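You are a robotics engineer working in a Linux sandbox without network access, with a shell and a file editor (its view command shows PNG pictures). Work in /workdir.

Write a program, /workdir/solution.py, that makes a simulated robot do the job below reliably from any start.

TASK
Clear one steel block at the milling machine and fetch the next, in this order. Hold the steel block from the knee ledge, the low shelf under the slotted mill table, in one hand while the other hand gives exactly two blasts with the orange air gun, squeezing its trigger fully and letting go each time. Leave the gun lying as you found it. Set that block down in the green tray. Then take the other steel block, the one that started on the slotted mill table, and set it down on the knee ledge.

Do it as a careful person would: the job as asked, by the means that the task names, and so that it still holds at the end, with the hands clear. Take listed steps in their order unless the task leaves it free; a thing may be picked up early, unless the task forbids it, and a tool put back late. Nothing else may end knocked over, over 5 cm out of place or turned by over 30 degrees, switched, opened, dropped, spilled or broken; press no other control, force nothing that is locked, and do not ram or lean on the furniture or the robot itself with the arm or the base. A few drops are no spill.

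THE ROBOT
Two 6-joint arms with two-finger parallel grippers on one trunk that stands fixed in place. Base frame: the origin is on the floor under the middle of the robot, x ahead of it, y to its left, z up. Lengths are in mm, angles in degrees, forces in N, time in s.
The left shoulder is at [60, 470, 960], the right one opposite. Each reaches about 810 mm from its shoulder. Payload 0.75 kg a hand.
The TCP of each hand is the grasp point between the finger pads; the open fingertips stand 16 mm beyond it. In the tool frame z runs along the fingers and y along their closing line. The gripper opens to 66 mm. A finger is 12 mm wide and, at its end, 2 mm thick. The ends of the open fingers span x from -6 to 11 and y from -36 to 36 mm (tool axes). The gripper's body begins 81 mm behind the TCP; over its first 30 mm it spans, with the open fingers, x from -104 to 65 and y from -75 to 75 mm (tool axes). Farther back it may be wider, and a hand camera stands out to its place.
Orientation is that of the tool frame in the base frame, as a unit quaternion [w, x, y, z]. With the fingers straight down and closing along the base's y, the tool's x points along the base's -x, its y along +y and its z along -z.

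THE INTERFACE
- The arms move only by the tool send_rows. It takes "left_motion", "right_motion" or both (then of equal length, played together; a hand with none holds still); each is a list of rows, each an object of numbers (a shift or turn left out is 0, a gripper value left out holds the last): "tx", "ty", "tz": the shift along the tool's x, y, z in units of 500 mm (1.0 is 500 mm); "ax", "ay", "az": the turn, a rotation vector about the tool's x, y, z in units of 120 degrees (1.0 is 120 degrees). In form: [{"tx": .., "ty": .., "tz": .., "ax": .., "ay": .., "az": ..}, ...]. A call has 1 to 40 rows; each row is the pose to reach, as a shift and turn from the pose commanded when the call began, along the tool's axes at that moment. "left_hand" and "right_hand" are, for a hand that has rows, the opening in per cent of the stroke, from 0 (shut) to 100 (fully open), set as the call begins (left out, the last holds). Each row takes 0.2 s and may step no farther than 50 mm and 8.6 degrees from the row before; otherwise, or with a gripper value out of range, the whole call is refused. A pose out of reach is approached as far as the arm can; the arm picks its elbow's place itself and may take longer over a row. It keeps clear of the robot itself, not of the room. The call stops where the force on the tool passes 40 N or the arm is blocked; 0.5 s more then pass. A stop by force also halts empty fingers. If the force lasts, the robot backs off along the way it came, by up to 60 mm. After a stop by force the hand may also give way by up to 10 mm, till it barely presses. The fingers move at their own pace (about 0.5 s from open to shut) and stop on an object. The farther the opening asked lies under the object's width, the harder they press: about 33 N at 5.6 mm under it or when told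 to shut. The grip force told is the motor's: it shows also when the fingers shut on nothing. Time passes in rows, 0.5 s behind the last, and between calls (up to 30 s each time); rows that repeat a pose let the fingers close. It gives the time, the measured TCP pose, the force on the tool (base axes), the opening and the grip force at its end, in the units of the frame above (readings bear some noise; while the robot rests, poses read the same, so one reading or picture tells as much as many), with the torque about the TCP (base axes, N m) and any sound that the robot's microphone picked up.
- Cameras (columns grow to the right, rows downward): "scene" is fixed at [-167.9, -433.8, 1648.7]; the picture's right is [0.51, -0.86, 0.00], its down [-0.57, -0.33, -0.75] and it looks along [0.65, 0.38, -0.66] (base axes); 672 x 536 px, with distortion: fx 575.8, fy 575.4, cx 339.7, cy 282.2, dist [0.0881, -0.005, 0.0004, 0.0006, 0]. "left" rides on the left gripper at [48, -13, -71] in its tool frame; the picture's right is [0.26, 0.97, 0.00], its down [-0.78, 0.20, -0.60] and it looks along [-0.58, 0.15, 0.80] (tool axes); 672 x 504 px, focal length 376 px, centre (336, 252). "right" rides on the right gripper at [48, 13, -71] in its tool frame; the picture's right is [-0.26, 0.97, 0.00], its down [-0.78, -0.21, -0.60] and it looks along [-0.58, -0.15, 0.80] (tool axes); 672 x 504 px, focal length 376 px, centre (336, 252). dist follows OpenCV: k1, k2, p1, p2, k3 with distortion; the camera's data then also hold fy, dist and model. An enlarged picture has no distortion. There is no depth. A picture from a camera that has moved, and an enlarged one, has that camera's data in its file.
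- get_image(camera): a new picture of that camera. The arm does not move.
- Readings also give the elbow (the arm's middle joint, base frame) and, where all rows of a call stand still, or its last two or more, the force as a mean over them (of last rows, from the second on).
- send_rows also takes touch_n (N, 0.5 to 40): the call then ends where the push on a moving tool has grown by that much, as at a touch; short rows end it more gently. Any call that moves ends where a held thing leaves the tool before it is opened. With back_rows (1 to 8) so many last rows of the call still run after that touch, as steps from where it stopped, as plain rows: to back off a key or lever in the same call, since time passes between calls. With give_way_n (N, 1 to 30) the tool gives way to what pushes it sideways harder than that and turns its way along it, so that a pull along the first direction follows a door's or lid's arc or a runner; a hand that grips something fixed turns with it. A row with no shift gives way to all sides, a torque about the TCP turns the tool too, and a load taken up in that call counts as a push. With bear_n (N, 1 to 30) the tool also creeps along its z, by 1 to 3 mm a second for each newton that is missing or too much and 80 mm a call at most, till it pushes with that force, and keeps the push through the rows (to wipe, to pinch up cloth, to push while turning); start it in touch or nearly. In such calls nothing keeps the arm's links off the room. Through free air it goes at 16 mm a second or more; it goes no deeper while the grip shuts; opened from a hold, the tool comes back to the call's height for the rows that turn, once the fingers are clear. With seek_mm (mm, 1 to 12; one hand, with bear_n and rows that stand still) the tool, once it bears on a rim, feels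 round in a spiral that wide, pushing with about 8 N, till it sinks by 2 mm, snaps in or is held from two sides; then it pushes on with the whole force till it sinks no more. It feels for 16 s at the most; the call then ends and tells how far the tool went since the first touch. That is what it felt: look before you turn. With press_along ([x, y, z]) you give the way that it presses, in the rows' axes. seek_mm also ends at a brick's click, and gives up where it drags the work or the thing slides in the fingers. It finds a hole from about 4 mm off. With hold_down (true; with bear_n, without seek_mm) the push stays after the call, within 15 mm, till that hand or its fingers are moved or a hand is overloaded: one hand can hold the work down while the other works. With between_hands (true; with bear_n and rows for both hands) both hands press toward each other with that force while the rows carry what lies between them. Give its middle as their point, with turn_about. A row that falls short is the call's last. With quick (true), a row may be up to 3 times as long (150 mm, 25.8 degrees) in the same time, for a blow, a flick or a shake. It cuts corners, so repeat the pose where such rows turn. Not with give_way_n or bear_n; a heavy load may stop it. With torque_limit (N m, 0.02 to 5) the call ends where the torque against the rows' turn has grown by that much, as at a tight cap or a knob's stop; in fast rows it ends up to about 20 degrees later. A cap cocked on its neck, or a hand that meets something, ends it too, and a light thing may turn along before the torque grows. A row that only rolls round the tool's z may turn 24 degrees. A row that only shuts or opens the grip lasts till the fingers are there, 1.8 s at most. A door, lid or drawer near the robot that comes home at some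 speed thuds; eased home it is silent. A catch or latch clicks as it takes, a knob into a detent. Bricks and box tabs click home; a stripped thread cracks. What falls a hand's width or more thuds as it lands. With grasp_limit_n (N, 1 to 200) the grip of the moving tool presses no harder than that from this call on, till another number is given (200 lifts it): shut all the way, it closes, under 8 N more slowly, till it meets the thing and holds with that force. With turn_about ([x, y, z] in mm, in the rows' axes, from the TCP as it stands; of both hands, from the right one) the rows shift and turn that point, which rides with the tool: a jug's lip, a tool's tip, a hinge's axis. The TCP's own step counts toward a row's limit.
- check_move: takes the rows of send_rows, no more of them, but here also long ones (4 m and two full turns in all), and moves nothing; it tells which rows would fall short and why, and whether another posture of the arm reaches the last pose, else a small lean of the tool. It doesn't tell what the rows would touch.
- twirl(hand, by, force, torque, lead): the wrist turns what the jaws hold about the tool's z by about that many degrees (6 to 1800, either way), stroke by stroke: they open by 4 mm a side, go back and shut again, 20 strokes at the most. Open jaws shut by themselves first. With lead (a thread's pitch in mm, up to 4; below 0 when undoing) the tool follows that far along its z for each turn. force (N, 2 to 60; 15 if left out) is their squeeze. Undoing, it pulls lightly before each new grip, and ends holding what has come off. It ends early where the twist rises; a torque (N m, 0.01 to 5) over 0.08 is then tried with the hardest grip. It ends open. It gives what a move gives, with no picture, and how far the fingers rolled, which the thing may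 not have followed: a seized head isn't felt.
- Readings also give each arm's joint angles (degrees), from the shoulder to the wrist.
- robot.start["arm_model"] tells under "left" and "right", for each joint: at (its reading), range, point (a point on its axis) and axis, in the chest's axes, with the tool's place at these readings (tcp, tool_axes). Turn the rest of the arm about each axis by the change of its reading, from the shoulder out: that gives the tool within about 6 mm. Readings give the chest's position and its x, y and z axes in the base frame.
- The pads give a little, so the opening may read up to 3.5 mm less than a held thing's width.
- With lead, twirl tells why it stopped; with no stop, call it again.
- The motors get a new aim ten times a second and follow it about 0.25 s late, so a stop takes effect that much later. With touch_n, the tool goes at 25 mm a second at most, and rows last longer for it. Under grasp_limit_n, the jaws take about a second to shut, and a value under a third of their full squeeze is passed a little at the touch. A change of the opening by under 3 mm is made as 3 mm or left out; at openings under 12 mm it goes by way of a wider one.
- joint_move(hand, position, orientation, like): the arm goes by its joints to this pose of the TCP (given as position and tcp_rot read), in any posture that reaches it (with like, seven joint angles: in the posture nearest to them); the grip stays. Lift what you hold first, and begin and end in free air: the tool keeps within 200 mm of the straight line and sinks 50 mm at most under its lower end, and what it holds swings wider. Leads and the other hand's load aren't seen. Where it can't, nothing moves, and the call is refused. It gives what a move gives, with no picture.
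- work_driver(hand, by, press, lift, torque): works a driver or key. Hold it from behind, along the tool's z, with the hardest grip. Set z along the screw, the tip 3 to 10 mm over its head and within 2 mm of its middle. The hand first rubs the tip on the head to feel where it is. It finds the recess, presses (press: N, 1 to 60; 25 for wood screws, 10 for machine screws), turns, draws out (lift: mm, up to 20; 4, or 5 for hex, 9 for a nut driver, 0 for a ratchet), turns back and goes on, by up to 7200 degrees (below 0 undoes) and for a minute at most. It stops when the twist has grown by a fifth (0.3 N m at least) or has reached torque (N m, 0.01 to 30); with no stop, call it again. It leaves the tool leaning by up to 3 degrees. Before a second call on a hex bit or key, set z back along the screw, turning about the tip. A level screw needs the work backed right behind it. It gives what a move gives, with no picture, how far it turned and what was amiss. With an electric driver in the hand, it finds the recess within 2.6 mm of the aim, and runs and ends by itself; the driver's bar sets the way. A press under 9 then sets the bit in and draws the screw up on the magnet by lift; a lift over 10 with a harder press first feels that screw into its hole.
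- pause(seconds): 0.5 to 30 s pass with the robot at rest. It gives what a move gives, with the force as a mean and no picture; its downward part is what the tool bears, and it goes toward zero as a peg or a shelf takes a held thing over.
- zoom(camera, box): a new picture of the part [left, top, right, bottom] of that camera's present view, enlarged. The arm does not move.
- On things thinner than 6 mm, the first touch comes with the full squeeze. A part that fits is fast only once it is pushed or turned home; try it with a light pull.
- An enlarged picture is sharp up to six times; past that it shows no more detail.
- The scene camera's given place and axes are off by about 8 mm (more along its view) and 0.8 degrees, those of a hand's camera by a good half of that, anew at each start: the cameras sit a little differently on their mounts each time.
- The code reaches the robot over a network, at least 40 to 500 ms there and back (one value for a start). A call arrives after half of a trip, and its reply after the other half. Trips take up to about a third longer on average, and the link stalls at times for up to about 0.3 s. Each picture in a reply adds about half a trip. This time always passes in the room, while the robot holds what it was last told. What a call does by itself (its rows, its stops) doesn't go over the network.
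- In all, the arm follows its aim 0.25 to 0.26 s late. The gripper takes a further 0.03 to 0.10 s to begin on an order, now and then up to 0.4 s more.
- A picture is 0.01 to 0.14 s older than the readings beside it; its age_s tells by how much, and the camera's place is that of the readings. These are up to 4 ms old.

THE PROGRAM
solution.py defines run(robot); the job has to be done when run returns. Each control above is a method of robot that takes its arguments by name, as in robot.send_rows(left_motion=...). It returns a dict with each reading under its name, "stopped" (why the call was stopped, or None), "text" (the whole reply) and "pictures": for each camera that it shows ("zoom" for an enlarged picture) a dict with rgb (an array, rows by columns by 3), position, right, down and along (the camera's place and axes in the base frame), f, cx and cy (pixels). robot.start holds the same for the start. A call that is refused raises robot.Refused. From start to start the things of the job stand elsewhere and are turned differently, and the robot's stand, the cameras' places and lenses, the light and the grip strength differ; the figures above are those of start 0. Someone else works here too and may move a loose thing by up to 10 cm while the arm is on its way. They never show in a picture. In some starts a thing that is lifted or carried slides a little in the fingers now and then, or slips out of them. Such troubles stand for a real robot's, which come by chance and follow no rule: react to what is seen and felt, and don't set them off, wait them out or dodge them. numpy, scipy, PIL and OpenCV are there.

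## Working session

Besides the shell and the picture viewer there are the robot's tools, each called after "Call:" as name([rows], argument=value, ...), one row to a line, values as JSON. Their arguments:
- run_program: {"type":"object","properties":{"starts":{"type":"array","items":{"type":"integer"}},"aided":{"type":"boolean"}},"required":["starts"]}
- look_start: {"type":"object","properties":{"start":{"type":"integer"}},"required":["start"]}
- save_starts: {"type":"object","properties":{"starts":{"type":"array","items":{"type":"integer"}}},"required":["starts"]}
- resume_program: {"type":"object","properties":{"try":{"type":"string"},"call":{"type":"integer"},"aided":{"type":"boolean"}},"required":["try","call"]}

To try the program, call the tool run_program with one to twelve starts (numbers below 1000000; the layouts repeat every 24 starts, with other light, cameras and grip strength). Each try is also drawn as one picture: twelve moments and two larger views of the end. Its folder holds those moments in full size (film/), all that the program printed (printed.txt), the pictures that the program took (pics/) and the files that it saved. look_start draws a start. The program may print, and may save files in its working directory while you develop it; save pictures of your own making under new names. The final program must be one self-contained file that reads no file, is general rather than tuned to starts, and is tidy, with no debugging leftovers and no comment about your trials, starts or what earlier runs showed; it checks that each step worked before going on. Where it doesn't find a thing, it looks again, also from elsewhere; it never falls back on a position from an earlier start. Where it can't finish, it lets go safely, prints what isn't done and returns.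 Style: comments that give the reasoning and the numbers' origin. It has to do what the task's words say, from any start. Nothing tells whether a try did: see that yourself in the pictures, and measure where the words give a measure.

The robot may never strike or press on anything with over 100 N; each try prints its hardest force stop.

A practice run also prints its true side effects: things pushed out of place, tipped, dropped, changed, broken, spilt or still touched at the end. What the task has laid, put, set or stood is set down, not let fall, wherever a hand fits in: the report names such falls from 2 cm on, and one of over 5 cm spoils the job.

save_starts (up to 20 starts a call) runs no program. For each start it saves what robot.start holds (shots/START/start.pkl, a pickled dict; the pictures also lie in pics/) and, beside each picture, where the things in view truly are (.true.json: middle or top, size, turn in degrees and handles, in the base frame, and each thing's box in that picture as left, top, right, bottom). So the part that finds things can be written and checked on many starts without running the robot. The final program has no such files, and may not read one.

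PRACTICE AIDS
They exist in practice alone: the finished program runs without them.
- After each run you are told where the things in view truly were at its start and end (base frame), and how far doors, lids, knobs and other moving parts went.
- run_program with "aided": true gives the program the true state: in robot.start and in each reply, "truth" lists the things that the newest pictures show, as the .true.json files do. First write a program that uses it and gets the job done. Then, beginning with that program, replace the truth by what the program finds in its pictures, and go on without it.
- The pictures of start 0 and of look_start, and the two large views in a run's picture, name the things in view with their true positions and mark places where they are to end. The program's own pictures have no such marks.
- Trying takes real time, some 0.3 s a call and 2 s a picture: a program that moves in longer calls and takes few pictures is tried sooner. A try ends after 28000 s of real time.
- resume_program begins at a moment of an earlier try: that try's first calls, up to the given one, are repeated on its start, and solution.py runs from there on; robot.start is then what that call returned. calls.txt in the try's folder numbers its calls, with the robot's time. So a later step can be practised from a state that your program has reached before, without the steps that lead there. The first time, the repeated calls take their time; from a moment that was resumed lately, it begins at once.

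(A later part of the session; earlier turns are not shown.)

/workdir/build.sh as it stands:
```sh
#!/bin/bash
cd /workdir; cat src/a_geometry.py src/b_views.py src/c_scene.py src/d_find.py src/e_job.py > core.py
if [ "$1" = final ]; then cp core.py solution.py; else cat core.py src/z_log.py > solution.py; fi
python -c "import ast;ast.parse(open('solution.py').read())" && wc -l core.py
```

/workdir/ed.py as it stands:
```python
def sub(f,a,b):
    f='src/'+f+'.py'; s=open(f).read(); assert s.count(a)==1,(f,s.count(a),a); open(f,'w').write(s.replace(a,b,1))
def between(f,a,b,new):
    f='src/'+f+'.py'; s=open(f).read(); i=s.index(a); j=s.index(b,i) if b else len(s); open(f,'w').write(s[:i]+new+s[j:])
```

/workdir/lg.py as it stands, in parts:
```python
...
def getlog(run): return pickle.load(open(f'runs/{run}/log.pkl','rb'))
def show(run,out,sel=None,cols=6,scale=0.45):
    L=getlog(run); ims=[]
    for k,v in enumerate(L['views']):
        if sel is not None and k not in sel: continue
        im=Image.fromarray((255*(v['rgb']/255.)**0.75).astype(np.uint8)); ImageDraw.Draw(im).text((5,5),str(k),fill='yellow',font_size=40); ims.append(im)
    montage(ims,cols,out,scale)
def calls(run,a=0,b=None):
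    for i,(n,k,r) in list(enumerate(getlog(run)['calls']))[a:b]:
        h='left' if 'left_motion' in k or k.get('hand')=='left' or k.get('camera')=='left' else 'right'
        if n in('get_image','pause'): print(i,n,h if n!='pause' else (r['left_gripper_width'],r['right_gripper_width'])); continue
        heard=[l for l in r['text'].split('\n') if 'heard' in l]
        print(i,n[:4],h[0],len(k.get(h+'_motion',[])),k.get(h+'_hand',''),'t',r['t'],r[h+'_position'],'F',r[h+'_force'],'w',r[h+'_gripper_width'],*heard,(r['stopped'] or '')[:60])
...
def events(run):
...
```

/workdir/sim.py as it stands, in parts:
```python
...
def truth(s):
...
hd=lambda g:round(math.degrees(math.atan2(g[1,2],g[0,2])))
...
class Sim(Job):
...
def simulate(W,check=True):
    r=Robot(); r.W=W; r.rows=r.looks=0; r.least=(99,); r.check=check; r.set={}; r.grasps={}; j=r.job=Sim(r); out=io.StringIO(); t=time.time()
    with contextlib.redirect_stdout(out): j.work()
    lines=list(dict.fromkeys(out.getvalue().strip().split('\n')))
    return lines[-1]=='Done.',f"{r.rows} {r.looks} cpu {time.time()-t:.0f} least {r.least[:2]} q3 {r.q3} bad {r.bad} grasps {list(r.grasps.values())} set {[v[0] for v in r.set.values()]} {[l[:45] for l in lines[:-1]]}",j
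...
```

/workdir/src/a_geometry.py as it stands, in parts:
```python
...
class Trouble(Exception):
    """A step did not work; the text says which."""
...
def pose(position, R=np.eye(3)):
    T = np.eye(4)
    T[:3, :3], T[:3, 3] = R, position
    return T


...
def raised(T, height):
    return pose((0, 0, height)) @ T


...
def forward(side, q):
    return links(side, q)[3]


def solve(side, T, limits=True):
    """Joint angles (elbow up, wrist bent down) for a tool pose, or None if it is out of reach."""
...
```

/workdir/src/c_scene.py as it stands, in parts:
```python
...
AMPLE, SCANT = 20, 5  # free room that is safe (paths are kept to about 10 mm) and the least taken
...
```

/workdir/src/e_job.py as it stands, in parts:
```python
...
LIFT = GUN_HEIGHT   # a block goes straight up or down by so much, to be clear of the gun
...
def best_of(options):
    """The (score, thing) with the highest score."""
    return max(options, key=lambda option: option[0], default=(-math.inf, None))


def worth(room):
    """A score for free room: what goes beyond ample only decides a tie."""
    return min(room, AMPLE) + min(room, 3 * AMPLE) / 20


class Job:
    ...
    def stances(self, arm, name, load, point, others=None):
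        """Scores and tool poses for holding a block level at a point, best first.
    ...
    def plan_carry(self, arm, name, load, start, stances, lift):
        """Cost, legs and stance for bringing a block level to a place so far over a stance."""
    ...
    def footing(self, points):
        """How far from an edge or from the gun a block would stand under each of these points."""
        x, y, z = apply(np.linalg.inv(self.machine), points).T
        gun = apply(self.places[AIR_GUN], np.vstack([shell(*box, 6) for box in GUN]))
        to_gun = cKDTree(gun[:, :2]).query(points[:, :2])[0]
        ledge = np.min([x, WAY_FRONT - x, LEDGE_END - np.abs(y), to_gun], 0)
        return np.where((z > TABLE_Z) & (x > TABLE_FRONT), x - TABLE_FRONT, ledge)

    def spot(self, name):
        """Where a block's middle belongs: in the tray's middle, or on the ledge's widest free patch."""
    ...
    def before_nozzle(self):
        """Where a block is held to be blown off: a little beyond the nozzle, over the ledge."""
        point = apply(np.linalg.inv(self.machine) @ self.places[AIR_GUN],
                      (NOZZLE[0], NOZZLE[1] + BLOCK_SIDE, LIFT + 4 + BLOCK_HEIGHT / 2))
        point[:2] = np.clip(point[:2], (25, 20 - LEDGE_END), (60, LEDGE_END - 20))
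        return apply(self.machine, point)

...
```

```bash
cd /workdir && cat > t9.py <<'E'
from t5 import *
import sys
s=int(sys.argv[1])
W=truth(s)
oc=Sim.plan_carry
def pc(self,arm,name,load,start,stances,lift):
    t=time.time(); r=oc(self,arm,name,load,start,stances,lift)
    print('carry',name[-5:],'start',start[:3,3].round(),hd(start),'n',len(stances),[(round(a),hd(T)) for a,T in stances[:6]],'lift',lift,'->',round(r[0]) if r[1] else None, hd(r[2]) if r[1] else None,f'{time.time()-t:.1f}s',file=sys.stderr)
    return r
Sim.plan_carry=pc
import builtins
globals()['TRIES']=2; sim.TRIES=2
print(simulate(W)[:2])
E
OMP_NUM_THREADS=1 timeout 500 python t9.py 7 2>&1 | head -40
```

```text
carry ledge start [385. -25. 776.] -74 n 8 [(21, -20), (21, -10), (20, 0), (14, -80), (13, -70), (13, -60)] lift 22 -> 570 -80 4.2s
carry ledge start [385. -25. 776.] -74 n 7 [(21, -10), (21, 0), (21, -20), (18, 10), (11, -30), (10, -90)] lift 22 -> None None 2.2s
carry ledge start [385. -25. 776.] 16 n 8 [(21, -20), (21, -10), (20, 0), (14, -80), (13, -70), (13, -60)] lift 22 -> 620 -20 0.7s
carry ledge start [385. -25. 776.] 16 n 7 [(21, -50), (21, -20), (19, -60), (18, -10), (14, -70), (12, 0)] lift 22 -> 639 -20 0.7s
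carry ledge start [385. -25. 776.] -74 n 8 [(21, -20), (21, -30), (13, -40), (12, -10), (12, -70), (12, -80)] lift 0 -> None None 2.6s
carry ledge start [385. -25. 776.] -74 n 8 [(21, -20), (21, -30), (13, -40), (12, -10), (12, -70), (12, -80)] lift 0 -> None None 2.6s
carry ledge start [385. -25. 776.] -74 n 7 [(20, -30), (19, -20), (14, 0), (14, 10), (14, -10), (11, -40)] lift 22 -> None None 2.5s
carry ledge start [385. -25. 776.] -74 n 7 [(20, -30), (19, -20), (14, 0), (14, 10), (14, -10), (11, -40)] lift 22 -> None None 2.6s
(False, "149 2 cpu 28 least (10.8, 'left') q3 88 bad [0, 0] grasps [(-74, 39, 'F')] set [] ['no clear way for the block from the ledge']")
```

```bash
cd /workdir && cat > m_.py <<'E'
from ed import *
between('e_job',"            if free > SCANT:\n                places = [self.stances","    def footing(self",'''            if free > SCANT:
                places = [(self.stances(arm, name, load, self.spot(name)), LIFT)]
                if squeezing:
                    places.insert(0, (self.stances(arm, name, load, self.before_nozzle(), squeezing), 0))
                if all(stances for stances, _ in places):
                    scores = [worth(free)] + [stances[0][0] for stances, _ in places]
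                    options.append((min(scores) + np.mean(scores) / 4 - slant / 10, grasp, load, places))
        ranked = []  # the best few whose ways are clear, from the block to each place in turn
        for score, grasp, load, places in sorted(options, key=lambda option: -option[0]):
            start = raised(grasp, LIFT)
            for stances, lift in places:
                cost, legs, start = self.plan_carry(arm, name, load, start, stances, lift)
                if legs is None:
                    break
                score -= cost / 80
            else:
                ranked.append((score, grasp))
            if len(ranked) == 3:
                break
        if not ranked:
            raise Trouble(f'no clear grasp for the {name}')
        return best_of(ranked)[1]

''')
E
python m_.py && ./build.sh && OMP_NUM_THREADS=1 timeout 500 python sim.py 7 23 1 0 12 6
```

```text
1233 core.py
7 ok 436 10 cpu 63 least (6.1, 'right') q3 51 bad [3, 2] grasps [(16, 39, 'F'), (35, 39, 'F')] set [-20, 70] []
23 ok 433 11 cpu 70 least (8.3, 'right') q3 58 bad [3, 8] grasps [(37, 51, 'F'), (81, 39, 'F')] set [0, 70] []
1 ok 499 10 cpu 41 least (4.1, 'right') q3 59 bad [3, 2] grasps [(-13, 39, 'F'), (5, 39, 'F')] set [-20, 20] []
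0 ok 432 10 cpu 54 least (9.9, 'right') q3 54 bad [2, 6] grasps [(14, 33, 'F'), (13, 33, 'N')] set [-10, 60] []
12 ok 405 10 cpu 53 least (8.3, 'right') q3 62 bad [2, 9] grasps [(-1, 39, 'F'), (52, 39, 'F')] set [0, 70] []
6 ok 479 10 cpu 42 least (12.0, 'left') q3 62 bad [2, 16] grasps [(-21, 39, 'F'), (9, 33, 'F')] set [0, 20] []
```

Call:
run_program(starts=[102,103,108,119])

```text
start 102: the program ran to its end; ended at 320 s after 120 calls; force stops 0; side effects: none; picture: runs/011_start102/film.png
truly, at the start (base frame, mm): half-chamfered steel block middle [378.0, 72.0, 746.0], turned -21.0 degrees; orange air gun trigger middle [417.0, -134.0, 738.0], turned to -0.0 degrees (shut 0.0, open 14.0); green tray top [560.0, 206.0, 942.0], turned -91.0 degrees; raw steel block middle [556.0, -238.0, 958.0], turned 9.0 degrees; mill knee ledge top [400.0, -75.0, 728.0], turned -90.0 degrees; mains switch middle [458.0, -125.0, 1422.0], turned to 90.0 degrees (shut 0.0, open 90.0); green tray middle [560.0, 206.0, 954.0], turned -90.0 degrees; table lock lever middle [470.0, 65.0, 815.0], turned to 0.0 degrees (shut 0.0, open 70.0); spindle middle [625.0, -70.0, 1168.0], turned to 0.0 degrees (shut 0.0, open 360.0); saddle lock lever middle [463.0, -272.0, 805.0], turned to 0.0 degrees (shut 0.0, open 70.0); quill middle [625.0, -70.0, 1292.0], slid to -0.0 (shut 0.0, open 60.0); mill table middle [599.0, -46.0, 911.0], slid to 0.0 (shut -60.0, open 60.0); air blow gun middle [402.0, -101.0, 739.0], turned -94.0 degrees; flat file middle [631.0, -476.0, 947.0], turned -94.0 degrees
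truly, at the end (base frame, mm): half-chamfered steel block middle [567.0, 205.0, 962.0], turned -10.0 degrees; orange air gun trigger middle [417.0, -136.0, 738.0], turned to -0.0 degrees (shut 0.0, open 14.0); green tray top [560.0, 206.0, 942.0], turned -91.0 degrees; raw steel block middle [396.0, 65.0, 746.0], turned 30.0 degrees; mill knee ledge top [400.0, -75.0, 728.0], turned -90.0 degrees; flat file middle [631.0, -476.0, 947.0], turned -94.0 degrees; green tray middle [560.0, 206.0, 954.0], turned -90.0 degrees; saddle lock lever middle [463.0, -272.0, 805.0], turned to 0.0 degrees (shut 0.0, open 70.0); right table handwheel middle [578.0, -586.0, 858.0], turned to 0.0 degrees (shut 0.0, open 360.0)
truly, parts that move: orange air gun trigger turns from 0 (shut) to 14 (open) degrees: -0 at the start, -0 to 14 on the way, -0 at the end; mains switch turns from 0 (shut) to 90 (open) degrees: 90 at the start, 90 to 90 on the way, 90 at the end; table lock lever turns from 0 (shut) to 70 (open) degrees: 0 at the start, 0 to 0 on the way, 0 at the end; spindle turns from 0 (shut) to 360 (open) degrees: 0 at the start, 0 to 0 on the way, 0 at the end; saddle lock lever turns from 0 (shut) to 70 (open) degrees: 0 at the start, 0 to 0 on the way, 0 at the end; quill slides from 0 (shut) to 60 (open) mm: -0 at the start, -0 to -0 on the way, -0 at the end; mill table slides from -60 (shut) to 60 (open) mm: 0 at the start, 0 to 0 on the way, 0 at the end; left table handwheel turns from 0 (shut) to 360 (open) degrees: 0 at the start, 0 to 0 on the way, 0 at the end
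Done.

start 103: the program ran to its end; ended at 472 s after 174 calls; force stops 11, the hardest at 40 N; side effects: none; picture: runs/011_start103/film.png
truly, at the start (base frame, mm): half-chamfered steel block middle [385.0, -25.0, 746.0], turned -74.0 degrees; orange air gun trigger middle [417.0, -234.0, 738.0], turned to -0.0 degrees (shut 0.0, open 14.0); green tray top [560.0, 106.0, 942.0], turned -91.0 degrees; raw steel block middle [623.0, -333.0, 958.0], turned -55.0 degrees; mill knee ledge top [400.0, -175.0, 728.0], turned -90.0 degrees; left table handwheel middle [558.0, 386.0, 873.0], turned to 0.0 degrees (shut 0.0, open 360.0); quill lock lever middle [593.0, -298.0, 1332.0], turned to 0.0 degrees (shut 0.0, open 80.0); spindle middle [625.0, -170.0, 1168.0], turned to 0.0 degrees (shut 0.0, open 360.0); mains switch middle [458.0, -225.0, 1422.0], turned to 90.0 degrees (shut 0.0, open 90.0); saddle lock lever middle [463.0, -372.0, 805.0], turned to 0.0 degrees (shut 0.0, open 70.0); quill middle [625.0, -170.0, 1292.0], slid to -0.0 (shut 0.0, open 60.0); flat file middle [631.0, -576.0, 947.0], turned -94.0 degrees; mill table middle [599.0, -146.0, 911.0], slid to 0.0 (shut -60.0, open 60.0); air blow gun middle [402.0, -201.0, 739.0], turned -94.0 degrees; green tray middle [560.0, 106.0, 954.0], turned -90.0 degrees; saddle middle [615.0, -175.0, 806.0], slid to 0.0 (shut -20.0, open 40.0)
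truly, at the end (base frame, mm): half-chamfered steel block middle [561.0, 100.0, 962.0], turned -111.0 degrees; orange air gun trigger middle [414.0, -238.0, 738.0], turned to -0.0 degrees (shut 0.0, open 14.0); green tray top [560.0, 106.0, 942.0], turned -91.0 degrees; raw steel block middle [395.0, -36.0, 746.0], turned 19.0 degrees; mill knee ledge top [400.0, -175.0, 728.0], turned -90.0 degrees; flat file middle [631.0, -576.0, 947.0], turned -94.0 degrees; left table handwheel middle [558.0, 386.0, 873.0], turned to 0.0 degrees (shut 0.0, open 360.0); saddle lock lever middle [463.0, -372.0, 805.0], turned to 0.0 degrees (shut 0.0, open 70.0); quill lock lever middle [593.0, -298.0, 1332.0], turned to 0.0 degrees (shut 0.0, open 80.0); mains switch middle [458.0, -225.0, 1422.0], turned to 90.0 degrees (shut 0.0, open 90.0); spindle middle [625.0, -170.0, 1168.0], turned to 0.0 degrees (shut 0.0, open 360.0); green tray middle [560.0, 106.0, 954.0], turned -90.0 degrees
truly, parts that move: orange air gun trigger turns from 0 (shut) to 14 (open) degrees: -0 at the start, -0 to 14 on the way, -0 at the end; left table handwheel turns from 0 (shut) to 360 (open) degrees: 0 at the start, 0 to 0 on the way, 0 at the end; quill lock lever turns from 0 (shut) to 80 (open) degrees: 0 at the start, 0 to 0 on the way, 0 at the end; spindle turns from 0 (shut) to 360 (open) degrees: 0 at the start, 0 to 0 on the way, 0 at the end; mains switch turns from 0 (shut) to 90 (open) degrees: 90 at the start, 90 to 90 on the way, 90 at the end; saddle lock lever turns from 0 (shut) to 70 (open) degrees: 0 at the start, 0 to 0 on the way, 0 at the end; quill slides from 0 (shut) to 60 (open) mm: -0 at the start, -0 to -0 on the way, -0 at the end; mill table slides from -60 (shut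) to 60 (open) mm: 0 at the start, 0 to 0 on the way, 0 at the end
the left arm stopped in row 3 (left hand): the force on the tool passed its limit at 40 N (the readings are from after the stop); the commanded pose is now the measured one
the left arm stopped in row 4 (left hand): the force on the tool passed its limit at 40 N (the readings are from after the stop); the commanded pose is now the measured one
the left arm stopped in row 4 (left hand): the force on the tool passed its limit at 40 N (the readings are from after the stop); the commanded pose is now the measured one
the left arm stopped in row 4 (left hand): the force on the tool passed its limit at 40 N (the readings are from after the stop); the commanded pose is now the measured one
the left arm stopped in row 4 (left hand): the force on the tool passed its limit at 40 N (the readings are from after the stop); the commanded pose is now the measured one
the left arm stopped in row 5 (left hand): the force on the tool passed its limit at 40 N (the readings are from after the stop); the commanded pose is now the measured one
the left arm stopped in row 3 (left hand): the force on the tool passed its limit at 40 N (the readings are from after the stop); the commanded pose is now the measured one
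Done.

start 108: the program ran to its end; ended at 247 s after 105 calls; force stops 0; side effects: block knee tipped; block knee was dropped, not set down; half-chamfered steel block was let fall 11 cm into its place; picture: runs/011_start108/film.png
truly, at the start (base frame, mm): half-chamfered steel block middle [386.0, 72.0, 746.0], turned 179.0 degrees; orange air gun trigger middle [417.0, -134.0, 738.0], turned to -0.0 degrees (shut 0.0, open 14.0); green tray top [560.0, 205.0, 942.0], turned -91.0 degrees; raw steel block middle [505.0, -307.0, 958.0], turned -38.0 degrees; mill knee ledge top [400.0, -75.0, 728.0], turned -90.0 degrees; mains switch middle [458.0, -125.0, 1422.0], turned to 90.0 degrees (shut 0.0, open 90.0); green tray middle [560.0, 205.0, 954.0], turned -90.0 degrees; table lock lever middle [470.0, 65.0, 815.0], turned to 0.0 degrees (shut 0.0, open 70.0); spindle middle [625.0, -70.0, 1168.0], turned to 0.0 degrees (shut 0.0, open 360.0); mill table middle [599.0, -46.0, 911.0], slid to 0.0 (shut -60.0, open 60.0); quill middle [625.0, -70.0, 1292.0], slid to -0.0 (shut 0.0, open 60.0); saddle lock lever middle [463.0, -272.0, 805.0], turned to 0.0 degrees (shut 0.0, open 70.0); air blow gun middle [402.0, -101.0, 739.0], turned -94.0 degrees
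truly, at the end (base frame, mm): half-chamfered steel block middle [451.0, -62.0, 748.0], turned -130.0 degrees; orange air gun trigger middle [415.0, -137.0, 738.0], turned to -0.0 degrees (shut 0.0, open 14.0); green tray top [560.0, 205.0, 942.0], turned -91.0 degrees; raw steel block middle [505.0, -307.0, 958.0], turned -38.0 degrees; mill knee ledge top [400.0, -75.0, 728.0], turned -90.0 degrees; flat file middle [631.0, -476.0, 947.0], turned -94.0 degrees; left table handwheel middle [558.0, 485.0, 873.0], turned to 0.0 degrees (shut 0.0, open 360.0); green tray middle [560.0, 205.0, 954.0], turned -90.0 degrees; saddle lock lever middle [463.0, -272.0, 805.0], turned to 0.0 degrees (shut 0.0, open 70.0); right table handwheel middle [578.0, -586.0, 858.0], turned to 0.0 degrees (shut 0.0, open 360.0)
truly, parts that move: orange air gun trigger turns from 0 (shut) to 14 (open) degrees: -0 at the start, -0 to 14 on the way, -0 at the end; mains switch turns from 0 (shut) to 90 (open) degrees: 90 at the start, 90 to 90 on the way, 90 at the end; table lock lever turns from 0 (shut) to 70 (open) degrees: 0 at the start, 0 to 0 on the way, 0 at the end; spindle turns from 0 (shut) to 360 (open) degrees: 0 at the start, 0 to 0 on the way, 0 at the end; mill table slides from -60 (shut) to 60 (open) mm: 0 at the start, 0 to 0 on the way, 0 at the end; quill slides from 0 (shut) to 60 (open) mm: -0 at the start, -0 to -0 on the way, -0 at the end; saddle lock lever turns from 0 (shut) to 70 (open) degrees: 0 at the start, 0 to 0 on the way, 0 at the end; left table handwheel turns from 0 (shut) to 360 (open) degrees: 0 at the start, 0 to 0 on the way, 0 at the end
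the left arm stopped in row 4 (left hand): the held thing left the tool; the commanded pose is now the measured one
the block from the ledge is not in the left hand
the left arm stopped in row 6 (left hand): the held thing left the tool; the commanded pose is now the measured one
the block from the ledge is not in the left hand
no clear grasp for the block from the ledge
no clear grasp for the block from the ledge
no clear grasp for the block from the ledge
no clear grasp for the block from the ledge
Not done: setting the block from the ledge in the tray; setting the block from the table on the ledge

start 119: the program ran to its end; ended at 345 s after 123 calls; force stops 0; side effects: none; picture: runs/011_start119/film.png
truly, at the start (base frame, mm): half-chamfered steel block middle [423.0, 73.0, 746.0], turned 37.0 degrees; orange air gun trigger middle [417.0, -134.0, 738.0], turned to -0.0 degrees (shut 0.0, open 14.0); green tray top [560.0, 206.0, 942.0], turned -91.0 degrees; raw steel block middle [558.0, -409.0, 958.0], turned -9.0 degrees; mill knee ledge top [400.0, -75.0, 728.0], turned -90.0 degrees; left table handwheel middle [558.0, 486.0, 873.0], turned to 0.0 degrees (shut 0.0, open 360.0); mains switch middle [458.0, -125.0, 1422.0], turned to 90.0 degrees (shut 0.0, open 90.0); spindle middle [625.0, -70.0, 1168.0], turned to 0.0 degrees (shut 0.0, open 360.0); green tray middle [560.0, 206.0, 954.0], turned -90.0 degrees; quill lock lever middle [593.0, -198.0, 1332.0], turned to 0.0 degrees (shut 0.0, open 80.0); saddle lock lever middle [463.0, -272.0, 805.0], turned to 0.0 degrees (shut 0.0, open 70.0); quill middle [625.0, -70.0, 1292.0], slid to -0.0 (shut 0.0, open 60.0); speed dial middle [458.0, -125.0, 1475.0], turned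 to 0.0 degrees (shut -50.0, open 50.0); mill table middle [599.0, -46.0, 911.0], slid to 0.0 (shut -60.0, open 60.0); air blow gun middle [402.0, -101.0, 739.0], turned -94.0 degrees; flat file middle [631.0, -476.0, 947.0], turned -94.0 degrees
truly, at the end (base frame, mm): half-chamfered steel block middle [566.0, 203.0, 962.0], turned -1.0 degrees; orange air gun trigger middle [417.0, -137.0, 738.0], turned to -0.0 degrees (shut 0.0, open 14.0); green tray top [560.0, 206.0, 942.0], turned -91.0 degrees; raw steel block middle [399.0, 65.0, 746.0], turned 30.0 degrees; mill knee ledge top [400.0, -75.0, 728.0], turned -90.0 degrees; flat file middle [631.0, -476.0, 947.0], turned -94.0 degrees; left table handwheel middle [558.0, 486.0, 873.0], turned to 0.0 degrees (shut 0.0, open 360.0); green tray middle [560.0, 206.0, 954.0], turned -90.0 degrees; saddle lock lever middle [463.0, -272.0, 805.0], turned to 0.0 degrees (shut 0.0, open 70.0); right table handwheel middle [578.0, -586.0, 858.0], turned to 0.0 degrees (shut 0.0, open 360.0); quill lock lever middle [593.0, -198.0, 1332.0], turned to 0.0 degrees (shut 0.0, open 80.0)
truly, parts that move: orange air gun trigger turns from 0 (shut) to 14 (open) degrees: -0 at the start, -0 to 14 on the way, -0 at the end; left table handwheel turns from 0 (shut) to 360 (open) degrees: 0 at the start, 0 to 0 on the way, 0 at the end; mains switch turns from 0 (shut) to 90 (open) degrees: 90 at the start, 90 to 90 on the way, 90 at the end; spindle turns from 0 (shut) to 360 (open) degrees: 0 at the start, 0 to 0 on the way, 0 at the end; quill lock lever turns from 0 (shut) to 80 (open) degrees: 0 at the start, 0 to 0 on the way, 0 at the end; saddle lock lever turns from 0 (shut) to 70 (open) degrees: 0 at the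 start, 0 to 0 on the way, 0 at the end; quill slides from 0 (shut) to 60 (open) mm: -0 at the start, -0 to -0 on the way, -0 at the end; speed dial turns from -50 (shut) to 50 (open) degrees: 0 at the start, 0 to 0 on the way, 0 at the end
Done.
```

```bash
cd /workdir && python -c "
from lg import *
calls('011_start108',62); events('011_start108'); show('011_start108','my/v108.png',sel=range(15,40),cols=4,scale=0.55)"
```

```text
62 get_image right
63 send r 8  t 161.7 [322.3, -258.3, 830.9] F [7.6, 13.1, -5.8] w 66.0 
64 send r 28  t 167.9 [289.9, -455.4, 1133.5] F [0.1, 0.5, -8.6] w 66.0 
65 pause (41.8, 66.0)
66 send l 4  t 175.0 [387.6, 56.5, 836.5] F [-2.0, 6.3, -1.8] w 0.0 stopped in row 4 (left hand): the held thing left the tool; 
67 pause (0.0, 66.0)
68 pause (0.0, 66.0)
69 send r 3  t 178.3 [298.5, -455.9, 1125.5] F [-4.2, -1.3, -0.4] w 66.0 
70 send l 1 84.84848484848484 t 179.5 [388.4, 56.1, 837.7] F [0.5, 2.4, 0.2] w 55.4 
71 send l 10  t 182.3 [337.9, 70.1, 973.4] F [1.7, -1.7, -8.7] w 55.4 
72 get_image left
73 send l 11  t 199.5 [372.1, 39.7, 796.8] F [-4.5, 14.8, 4.9] w 55.4 
74 get_image left
75 send l 2  t 201.0 [378.9, 40.9, 783.6] F [0.1, -2.7, 6.1] w 55.4 
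76 send l 5  t 202.6 [402.8, 44.2, 753.9] F [-7.0, 13.2, 7.8] w 55.4 
77 send l 1 0.0 t 204.1 [403.2, 43.4, 753.9] F [-7.0, 10.4, 7.9] w 41.8 
78 pause (41.8, 66.0)
79 send l 3  t 206.3 [401.0, 47.1, 760.8] F [8.7, -15.5, -16.9] w 41.8 
80 send l 2  t 207.3 [403.4, 43.8, 775.3] F [9.9, -18.1, -15.5] w 41.8 
81 pause (41.8, 66.0)
82 send l 4  t 213.9 [388.3, 55.6, 805.8] F [9.0, -16.6, -15.1] w 41.8 
83 send l 11  t 216.2 [389.4, 58.8, 945.2] F [-4.2, 9.9, -3.3] w 0.0 heard: thud stopped in row 6 (left hand): the held thing left the tool; 
84 pause (0.0, 66.0)
85 pause (0.0, 66.0)
86 send r 3  t 219.6 [289.9, -454.5, 1134.0] F [12.2, 2.1, 8.1] w 66.0 
87 send l 1 84.84848484848484 t 220.8 [389.7, 58.0, 946.5] F [1.6, -5.7, 1.4] w 55.8 
88 send l 5  t 222.5 [331.3, 44.3, 964.8] F [1.3, -3.5, -7.2] w 55.8 
89 get_image left
90 pause (55.8, 66.0)
91 pause (55.8, 66.0)
92 send r 3  t 226.8 [296.5, -455.7, 1126.4] F [-10.3, 0.9, -10.3] w 66.0 
93 send l 1 84.84848484848484 t 227.6 [331.3, 43.5, 967.3] F [3.1, -5.0, -6.0] w 55.8 
94 pause (55.8, 66.0)
95 pause (55.8, 66.0)
96 send r 3  t 231.0 [290.0, -454.1, 1134.8] F [2.0, 1.8, -3.3] w 66.0 
97 send l 1 84.84848484848484 t 231.8 [331.5, 42.9, 968.7] F [2.1, -5.6, -4.2] w 55.8 
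98 pause (55.8, 66.0)
99 pause (55.8, 66.0)
100 send r 3  t 235.1 [297.2, -455.1, 1127.6] F [1.1, 1.1, 7.3] w 66.0 
101 send l 1 84.84848484848484 t 235.9 [331.3, 43.1, 969.7] F [3.1, -5.9, -3.2] w 55.8 
102 send r 3  t 237.2 [291.8, -456.0, 1132.7] F [5.0, 0.9, -2.8] w 66.0 
103 send l 40  t 246.1 [306.4, 406.8, 1132.6] F [10.1, -4.3, 5.1] w 55.8 
104 send l 1  t 246.9 [306.1, 407.9, 1132.5] F [11.3, -4.1, 7.1] w 55.8 
  32 machine  0.72 [348. -70.   0.] 1.0 
  32 coloured air gun 0.7 [ 405.6 -158.   728. ] 1.0 
  32 coloured green tray 0.86 [557.1 213.7 940. ] 1.0 
  35 block  0.89 [384.1  75.8 746. ] 0.0 
  37 block  0.89 [384.1  76.8 746. ] 0.0 
  49 coloured air gun 0.59 [ 405.6 -158.   728. ] -0.5 
  52 coloured air gun 0.81 [ 405.6 -158.   728. ] -0.5 
  63 coloured air gun 0.67 [ 403.6 -161.   728. ] -0.5 
  73 block  0.85 [408.6  52.1 746. ] 6.0 
  75 block  0.65 [408.6  52.1 746. ] 4.5 
  90 block  0.69 [451.8 -57.8 746. ] -39.0 
```

```bash
cd /workdir && python -c "
from lg import *
L=getlog('011_start103')
for i,(n,k,r) in enumerate(L['calls']):
    if n=='send_rows' and 'left_motion' in k and 36<i<150: print(i,len(k['left_motion']),r['t'],r['left_position'],r['left_force'],r['left_joint angles'],'STOP' if r['stopped'] else '')
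"
```

```text
37 12 124.9 [351.1, -27.7, 792.9] [-7.4, 28.8, 4.9] [72.0, 58.1, 0.0, 55.0, -40.4, 71.6, -73.0] 
39 2 127.1 [359.1, -27.6, 782.9] [-10.7, 25.7, 6.1] [71.2, 60.1, 0.0, 53.1, -40.6, 71.5, -73.4] 
40 6 129.1 [384.4, -20.6, 750.1] [-10.8, 24.5, 7.1] [68.6, 64.1, 0.0, 51.5, -41.6, 67.6, -74.1] 
41 1 131.0 [385.7, -22.2, 749.9] [-11.1, 28.8, 8.6] [68.5, 64.6, 0.0, 50.6, -41.6, 67.9, -74.3] 
43 3 134.1 [380.6, -14.7, 751.3] [-0.6, 0.7, -1.0] [68.6, 63.6, 0.0, 52.1, -40.6, 69.1, -75.0] STOP
44 3 135.7 [381.9, -17.2, 753.5] [-1.9, 4.3, 0.3] [68.6, 63.4, 0.0, 52.0, -41.0, 68.6, -74.8] STOP
45 3 137.4 [381.2, -16.3, 751.3] [-10.2, 24.1, 1.0] [68.6, 63.4, 0.0, 52.6, -41.0, 68.2, -74.6] STOP
50 10 145.4 [381.7, -15.9, 751.1] [-10.1, 25.9, 2.4] [68.5, 59.9, 0.0, 60.2, -44.1, 60.8, -75.7] STOP
51 9 146.8 [382.1, -17.2, 751.7] [-9.6, 24.4, 1.5] [68.3, 58.7, 0.0, 62.6, -44.7, 57.9, -78.4] STOP
52 9 148.3 [382.7, -17.7, 753.1] [-9.1, 25.3, 3.1] [68.2, 57.8, 0.0, 64.1, -45.4, 56.3, -79.3] STOP
57 7 157.0 [384.0, -19.3, 752.9] [-9.3, 21.8, 2.4] [67.5, 55.5, 0.0, 69.1, -47.6, 49.7, -82.3] STOP
62 6 166.1 [382.3, -18.8, 751.6] [-7.5, 18.7, 1.0] [66.8, 53.2, 0.0, 74.0, -48.9, 43.5, -86.0] STOP
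67 5 174.2 [390.6, -23.4, 753.3] [0.6, 0.9, -0.6] [65.3, 52.2, 0.0, 76.0, -50.8, 37.5, -89.3] STOP
72 4 182.0 [398.9, -27.2, 775.9] [6.3, -17.1, -15.7] [64.2, 49.3, 0.0, 77.1, -50.2, 35.3, -94.5] 
73 1 183.1 [401.0, -26.2, 777.3] [10.7, -24.6, -15.8] [63.8, 48.8, 0.0, 77.9, -50.6, 34.0, -94.7] 
95 3 231.4 [394.7, -32.7, 792.2] [-6.1, 16.3, -1.4] [64.5, 47.5, 0.0, 77.1, -47.8, 35.6, -96.7] 
96 12 233.1 [389.0, -24.7, 794.4] [3.2, -7.7, -1.1] [64.7, 47.1, 0.0, 75.7, -41.6, 40.5, -105.0] STOP
101 4 242.3 [386.8, -26.2, 789.0] [1.8, -6.3, -0.2] [64.9, 46.8, 0.0, 78.4, -46.2, 36.7, -99.0] STOP
106 4 252.2 [387.1, -32.8, 821.5] [0.3, 3.1, -14.9] [65.0, 43.6, 0.0, 77.8, -43.4, 38.1, -102.5] 
107 10 255.1 [384.0, -34.9, 1010.7] [-0.5, -0.1, -14.7] [65.6, 31.1, 0.0, 62.4, -29.7, 60.7, -123.4] 
108 10 257.9 [514.2, 104.7, 1023.2] [17.2, -17.7, -0.8] [43.3, 22.1, 0.0, 74.7, -17.7, 48.3, -145.6] 
109 5 259.8 [557.0, 104.5, 993.6] [-19.9, 14.7, -7.1] [40.1, 29.6, 0.0, 68.5, -16.5, 45.7, -148.7] 
111 2 261.8 [560.3, 103.4, 986.0] [2.4, -3.8, 4.0] [40.0, 30.5, 0.0, 68.6, -17.0, 44.6, -148.4] 
112 1 262.8 [558.0, 104.5, 981.4] [8.5, -8.9, -0.7] [40.0, 30.5, 0.0, 69.1, -16.4, 44.8, -148.7] 
113 1 263.9 [558.5, 105.4, 981.0] [3.2, -1.5, 1.6] [40.0, 30.5, 0.0, 69.3, -16.8, 44.6, -148.6] 
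114 1 265.0 [558.4, 103.9, 973.6] [3.7, -2.8, 3.1] [40.0, 30.7, 0.0, 70.4, -17.1, 43.0, -148.3] 
115 1 266.1 [558.7, 104.5, 970.0] [2.1, -3.6, 3.6] [40.0, 31.0, 0.0, 70.5, -17.1, 42.9, -147.8] 
116 1 267.2 [558.7, 104.7, 968.4] [6.3, -4.1, 6.1] [40.0, 31.0, 0.0, 70.9, -17.5, 42.4, -147.3] 
117 1 268.3 [560.1, 104.0, 967.1] [13.7, -11.1, 11.8] [40.0, 31.0, 0.0, 71.5, -18.4, 41.1, -146.7] 
118 1 269.4 [560.0, 104.1, 967.1] [18.0, -16.3, 13.6] [40.0, 30.8, 0.0, 71.9, -18.4, 40.6, -146.6] 
119 1 270.5 [559.9, 104.1, 967.1] [13.1, -10.8, 6.8] [40.0, 30.8, 0.0, 72.0, -18.5, 40.5, -146.6] 
121 1 273.1 [558.9, 104.5, 966.0] [1.9, -1.4, 0.2] [40.1, 30.8, 0.0, 72.1, -18.5, 40.7, -146.3] 
122 7 275.4 [528.2, 116.8, 1013.9] [17.8, -15.0, 1.0] [41.3, 22.0, 0.0, 77.7, -18.8, 43.3, -146.2] 
123 1 276.4 [525.4, 116.0, 1011.5] [4.0, -2.8, 4.5] [41.7, 21.9, 0.0, 78.0, -19.4, 43.5, -145.0] 
125 40 286.6 [317.3, 405.7, 1126.6] [13.9, -4.2, 8.2] [13.8, -17.9, 0.0, 95.9, 0.4, 99.9, 8.4] 
126 4 288.2 [300.5, 413.4, 1130.5] [13.0, -3.8, 8.1] [12.2, -19.9, 0.0, 96.8, 1.3, 102.8, 16.0] 
```

View /workdir/my/v108.png

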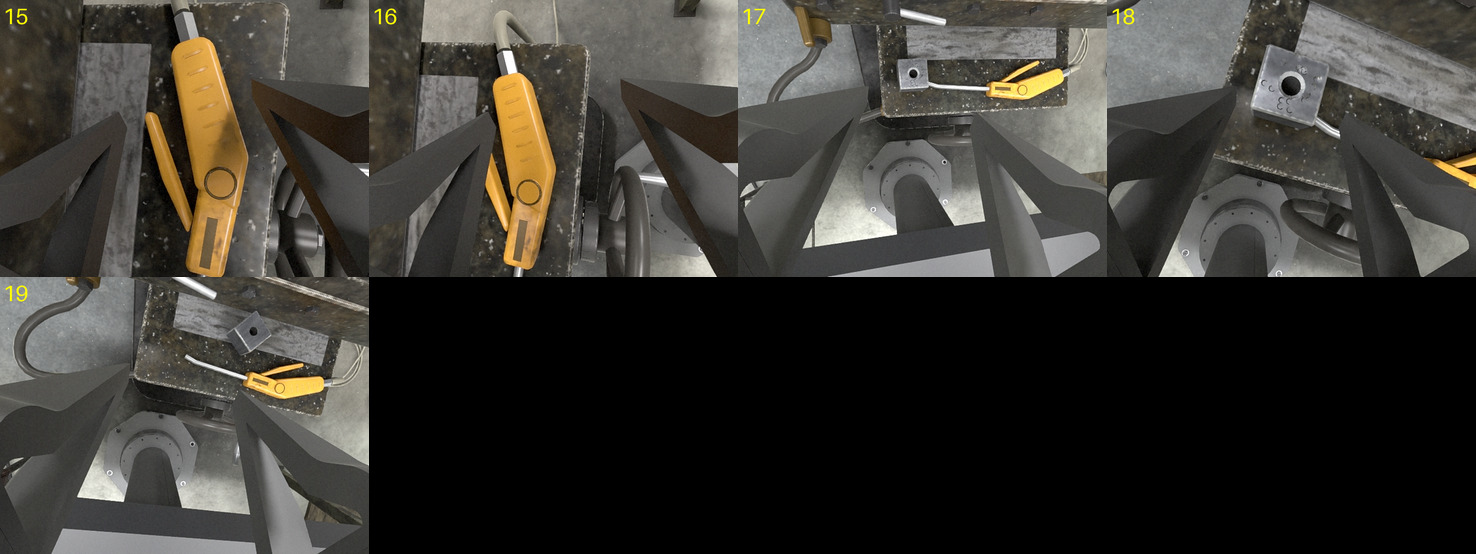

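```bash
cd /workdir && cat > fr.py <<'E'
from lg import *
def jac(side,q):
    T=forward(side,q); J=np.zeros((6,6))
    for i in range(6):
        d=np.zeros(6); d[i]=0.01; T2=forward(side,q+d)
        J[:3,i]=(T2[:3,3]-T[:3,3])/1000/np.radians(0.01); J[3:,i]=Rotation.from_matrix(T2[:3,:3]@T[:3,:3].T).as_rotvec()/np.radians(0.01)
    return J
def torques(run):
    out=[]; last={}
    for i,(n,k,r) in enumerate(getlog(run)['calls']):
        if n!='send_rows': continue
        h='left' if 'left_motion' in k else 'right'
        T=pose(r[h+'_position'],Rotation.from_quat(np.roll(r[h+'_tcp_rot'],-1)).as_matrix()); q=solve(h,T,False)
        w=np.r_[r[h+'_force'],r[h+'_wrist_torque']]; loaded=r[h+'_finger_force']>10
        if loaded: w[2]+=4.6
        if h in last: out.append((i,h,q,q-last[h],jac(h,q).T@w,loaded,bool(r['stopped']),r[h+'_finger_force']))
        last[h]=q
    return out
if __name__=='__main__':
    import glob
    for run in sorted(glob.glob('runs/01[01]_*'))+sorted(glob.glob('runs/009_*')):
        O=torques(run[5:])
        for h in ('left','right'):
            t=np.array([o[4] for o in O if o[1]==h])
            print(run[5:],h[0],np.percentile(np.abs(t),90,0).round(2),'grip',max(o[7] for o in O if o[1]==h))
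E
python fr.py
```

```text
010_start101 l [1.59 4.35 5.92 0.76 3.54 0.1 ] grip 33.8
010_start101 r [1.91 3.24 5.56 0.65 4.25 0.07] grip 33.8
010_start102 l [1.17 3.61 3.55 0.53 2.45 0.14] grip 0.2
010_start102 r [0.54 1.82 4.85 0.27 2.93 0.05] grip 0.1
010_start103 l [3.16 3.71 6.39 0.84 5.69 0.09] grip 27.4
010_start103 r [0.43 1.73 4.92 0.2  3.2  0.06] grip 0.1
010_start106 l [1.44 4.   5.23 0.7  2.99 0.09] grip 33.3
010_start106 r [1.48 3.82 5.85 0.69 4.1  0.08] grip 33.9
010_start107 l [1.79 3.58 6.46 0.65 4.3  0.09] grip 33.6
010_start107 r [1.78 3.55 5.43 0.68 4.04 0.09] grip 33.4
010_start108 l [1.76 2.79 5.43 0.57 3.8  0.09] grip 26.4
010_start108 r [1.67 3.34 5.36 0.91 3.74 0.06] grip 26.2
010_start119 l [3.21 3.83 4.87 1.04 4.75 0.05] grip 0.2
010_start119 r [0.39 1.66 5.57 0.36 3.53 0.06] grip 0.1
010_start121 l [2.13 4.17 5.02 0.69 3.9  0.1 ] grip 26.4
010_start121 r [1.2  3.28 4.31 0.54 3.01 0.12] grip 26.4
011_start102 l [0.93 4.86 5.56 0.4  3.58 0.09] grip 33.4
011_start102 r [2.12 4.57 5.26 0.51 3.82 0.1 ] grip 33.6
011_start103 l [2.88 5.74 6.46 0.85 5.13 0.09] grip 27.4
011_start103 r [1.65 3.33 4.92 0.72 3.83 0.08] grip 27.7
011_start108 l [1.85 3.67 4.69 0.59 3.48 0.08] grip 26.6
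011_start108 r [1.97 1.96 5.56 0.61 3.89 0.07] grip 26.4
011_start119 l [2.15 3.94 5.03 0.66 3.88 0.11] grip 26.5
011_start119 r [1.81 3.81 5.9  0.66 4.05 0.08] grip 26.5
009_start1 l [1.78 4.39 5.52 0.58 3.9  0.11] grip 33.5
009_start1 r [1.23 1.83 4.51 0.5  3.19 0.07] grip 32.7
009_start16 l [1.61 3.65 4.89 0.62 3.15 0.11] grip 22.8
009_start16 r [2.01 4.76 5.16 0.57 4.   0.09] grip 22.7
009_start23 l [2.16 4.1  4.91 0.73 3.84 0.12] grip 33.5
009_start23 r [0.45 1.82 5.49 0.35 3.49 0.05] grip 0.1
009_start4 l [1.1  4.67 5.29 0.64 3.07 0.09] grip 21.6
009_start4 r [2.11 3.53 5.15 0.58 4.41 0.08] grip 21.4
```

```bash
cd /workdir && sed -n 60,70p runs/011_start108/calls.txt | cut -c1-150; cat > diag1.py <<'E'

def run(robot):
    def rel(r):
        T=pose(r['left_position'],Rotation.from_quat(np.roll(r['left_tcp_rot'],-1)).as_matrix())
        for t in r.get('truth') or []:
            if 'chamfered' in t['name']: print(r['t'],T[:3,3].round(),'block-tool',(np.array(t['centre'])-T[:3,3]).round(1),t['yaw'],r['left_gripper_width'],r['left_finger_force'])
        return T
    T=rel(robot.get_image(camera='left'))
    up=T[:3,:3].T@[0,0,1]/500
    for k in range(10):
        r=robot.send_rows(left_motion=[dict(zip(('tx','ty','tz'),(up*d).tolist())) for d in (4,8,12,16,20)])
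        if r['stopped']: print(r['stopped'][:70])
        rel(robot.get_image(camera='left'))
        if r['stopped']: break
E
cat src/a_geometry.py diag1.py > solution.py
```

```text
60 154.5 s send_rows
61 155.9 s send_rows
62 157.9 s send_rows
63 158.0 s get_image
64 161.7 s send_rows
65 167.9 s send_rows
66 169.0 s pause
67 175.0 s send_rows
68 176.1 s pause
69 177.1 s pause
70 178.3 s send_rows
```

Call:
resume_program(try="011_start108", call=66, aided=true)

```text
start 108: the program crashed; ended at 169 s after 1 calls; force stops 0; side effects: block knee is still touched; picture: runs/012_start108/film.png
truly, at the start (base frame, mm): half-chamfered steel block middle [386.0, 72.0, 746.0], turned 179.0 degrees; orange air gun trigger middle [417.0, -134.0, 738.0], turned to -0.0 degrees (shut 0.0, open 14.0); green tray top [560.0, 205.0, 942.0], turned -91.0 degrees; raw steel block middle [505.0, -307.0, 958.0], turned -38.0 degrees; mill knee ledge top [400.0, -75.0, 728.0], turned -90.0 degrees; mains switch middle [458.0, -125.0, 1422.0], turned to 90.0 degrees (shut 0.0, open 90.0); green tray middle [560.0, 205.0, 954.0], turned -90.0 degrees; table lock lever middle [470.0, 65.0, 815.0], turned to 0.0 degrees (shut 0.0, open 70.0); spindle middle [625.0, -70.0, 1168.0], turned to 0.0 degrees (shut 0.0, open 360.0); mill table middle [599.0, -46.0, 911.0], slid to 0.0 (shut -60.0, open 60.0); quill middle [625.0, -70.0, 1292.0], slid to -0.0 (shut 0.0, open 60.0); saddle lock lever middle [463.0, -272.0, 805.0], turned to 0.0 degrees (shut 0.0, open 70.0); air blow gun middle [402.0, -101.0, 739.0], turned -94.0 degrees
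truly, at the end (base frame, mm): half-chamfered steel block middle [399.0, 69.0, 780.0], turned 160.0 degrees; orange air gun trigger middle [415.0, -137.0, 738.0], turned to -0.0 degrees (shut 0.0, open 14.0); green tray top [560.0, 205.0, 942.0], turned -91.0 degrees; raw steel block middle [505.0, -307.0, 958.0], turned -38.0 degrees; mill knee ledge top [400.0, -75.0, 728.0], turned -90.0 degrees; air blow gun middle [400.0, -104.0, 739.0], turned -95.0 degrees; cross feed handwheel middle [306.0, -73.0, 645.0], turned to 0.0 degrees (shut 0.0, open 360.0); saddle middle [615.0, -75.0, 806.0], slid to 0.0 (shut -20.0, open 40.0); mill table middle [599.0, -46.0, 911.0], slid to 0.0 (shut -60.0, open 60.0); green tray middle [560.0, 205.0, 954.0], turned -90.0 degrees; flat file middle [631.0, -476.0, 947.0], turned -94.0 degrees; saddle lock lever middle [463.0, -272.0, 805.0], turned to 0.0 degrees (shut 0.0, open 70.0); right table handwheel middle [578.0, -586.0, 858.0], turned to 0.0 degrees (shut 0.0, open 360.0)
truly, parts that move: orange air gun trigger turns from 0 (shut) to 14 (open) degrees: -0 at the start, -0 to 14 on the way, -0 at the end; mains switch turns from 0 (shut) to 90 (open) degrees: 90 at the start, 90 to 90 on the way, 90 at the end; table lock lever turns from 0 (shut) to 70 (open) degrees: 0 at the start, 0 to 0 on the way, 0 at the end; spindle turns from 0 (shut) to 360 (open) degrees: 0 at the start, 0 to 0 on the way, 0 at the end; mill table slides from -60 (shut) to 60 (open) mm: 0 at the start, 0 to 0 on the way, 0 at the end; quill slides from 0 (shut) to 60 (open) mm: -0 at the start, -0 to -0 on the way, -0 at the end; saddle lock lever turns from 0 (shut) to 70 (open) degrees: 0 at the start, 0 to 0 on the way, 0 at the end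; left table handwheel turns from 0 (shut) to 360 (open) degrees: 0 at the start, 0 to 0 on the way, 0 at the end
Traceback (most recent call last):
  File "solution.py", line 314, in run
    T=rel(robot.get_image(camera='left'))
  File "solution.py", line 310, in rel
    T=pose(r['left_position'],Rotation.from_quat(np.roll(r['left_tcp_rot'],-1)).as_matrix())
           ~^^^^^^^^^^^^^^^^^
KeyError: 'left_position'
```

```bash
cd /workdir && cat > diag1.py <<'E'

def run(robot):
    def rel(r):
        T=pose(r['left_position'],Rotation.from_quat(np.roll(r['left_tcp_rot'],-1)).as_matrix())
        for t in robot.get_image(camera='left').get('truth') or []:
            if 'chamfered' in t['name']: print(r['t'],T[:3,3].round(),'block-tool',(np.array(t['centre'])-T[:3,3]).round(1),t['yaw'],r['left_gripper_width'],r['left_finger_force'])
        return T
    T=rel(robot.start)
    up=T[:3,:3].T@[0,0,1]/500
    for k in range(10):
        r=robot.send_rows(left_motion=[dict(zip(('tx','ty','tz'),(up*d).tolist())) for d in (4,8,12,16,20)])
        if r['stopped']: print(r['stopped'][:70])
        rel(r)
        if r['stopped']: break
E
cat src/a_geometry.py diag1.py > solution.py
```

```text
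(no output)
```

Call:
resume_program(try="011_start108", call=66, aided=true)

```text
start 108: the program ran to its end; ended at 171 s after 3 calls; force stops 0; side effects: none; picture: runs/013_start108/film.png
truly, at the start (base frame, mm): half-chamfered steel block middle [386.0, 72.0, 746.0], turned 179.0 degrees; orange air gun trigger middle [417.0, -134.0, 738.0], turned to -0.0 degrees (shut 0.0, open 14.0); green tray top [560.0, 205.0, 942.0], turned -91.0 degrees; raw steel block middle [505.0, -307.0, 958.0], turned -38.0 degrees; mill knee ledge top [400.0, -75.0, 728.0], turned -90.0 degrees; mains switch middle [458.0, -125.0, 1422.0], turned to 90.0 degrees (shut 0.0, open 90.0); green tray middle [560.0, 205.0, 954.0], turned -90.0 degrees; table lock lever middle [470.0, 65.0, 815.0], turned to 0.0 degrees (shut 0.0, open 70.0); spindle middle [625.0, -70.0, 1168.0], turned to 0.0 degrees (shut 0.0, open 360.0); mill table middle [599.0, -46.0, 911.0], slid to 0.0 (shut -60.0, open 60.0); quill middle [625.0, -70.0, 1292.0], slid to -0.0 (shut 0.0, open 60.0); saddle lock lever middle [463.0, -272.0, 805.0], turned to 0.0 degrees (shut 0.0, open 70.0); air blow gun middle [402.0, -101.0, 739.0], turned -94.0 degrees
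truly, at the end (base frame, mm): half-chamfered steel block middle [411.0, 56.0, 746.0], turned 146.0 degrees; orange air gun trigger middle [415.0, -137.0, 738.0], turned to -0.0 degrees (shut 0.0, open 14.0); green tray top [560.0, 205.0, 942.0], turned -91.0 degrees; raw steel block middle [505.0, -307.0, 958.0], turned -38.0 degrees; mill knee ledge top [400.0, -75.0, 728.0], turned -90.0 degrees; air blow gun middle [400.0, -104.0, 739.0], turned -95.0 degrees; cross feed handwheel middle [306.0, -73.0, 645.0], turned to 0.0 degrees (shut 0.0, open 360.0); green tray middle [560.0, 205.0, 954.0], turned -90.0 degrees; mill table middle [599.0, -46.0, 911.0], slid to 0.0 (shut -60.0, open 60.0); saddle middle [615.0, -75.0, 806.0], slid to 0.0 (shut -20.0, open 40.0); flat file middle [631.0, -476.0, 947.0], turned -94.0 degrees; saddle lock lever middle [463.0, -272.0, 805.0], turned to 0.0 degrees (shut 0.0, open 70.0); right table handwheel middle [578.0, -586.0, 858.0], turned to 0.0 degrees (shut 0.0, open 360.0)
truly, parts that move: orange air gun trigger turns from 0 (shut) to 14 (open) degrees: -0 at the start, -0 to -0 on the way, -0 at the end; mains switch turns from 0 (shut) to 90 (open) degrees: 90 at the start, 90 to 90 on the way, 90 at the end; table lock lever turns from 0 (shut) to 70 (open) degrees: 0 at the start, 0 to 0 on the way, 0 at the end; spindle turns from 0 (shut) to 360 (open) degrees: 0 at the start, 0 to 0 on the way, 0 at the end; mill table slides from -60 (shut) to 60 (open) mm: 0 at the start, 0 to 0 on the way, 0 at the end; quill slides from 0 (shut) to 60 (open) mm: -0 at the start, -0 to -0 on the way, -0 at the end; saddle lock lever turns from 0 (shut) to 70 (open) degrees: 0 at the start, 0 to 0 on the way, 0 at the end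; cross feed handwheel turns from 0 (shut) to 360 (open) degrees: 0 at the start, 0 to 0 on the way, 0 at the end
169.0 [391.  65. 786.] block-tool [ 7.9  4.3 -6.1] 160.0 41.8 25.7
stopped in row 5 (left hand): the held thing left the tool; the comman
171.3 [390.  64. 804.] block-tool [ 20.7  -8.  -58.5] 146.0 0.0 20.7
```

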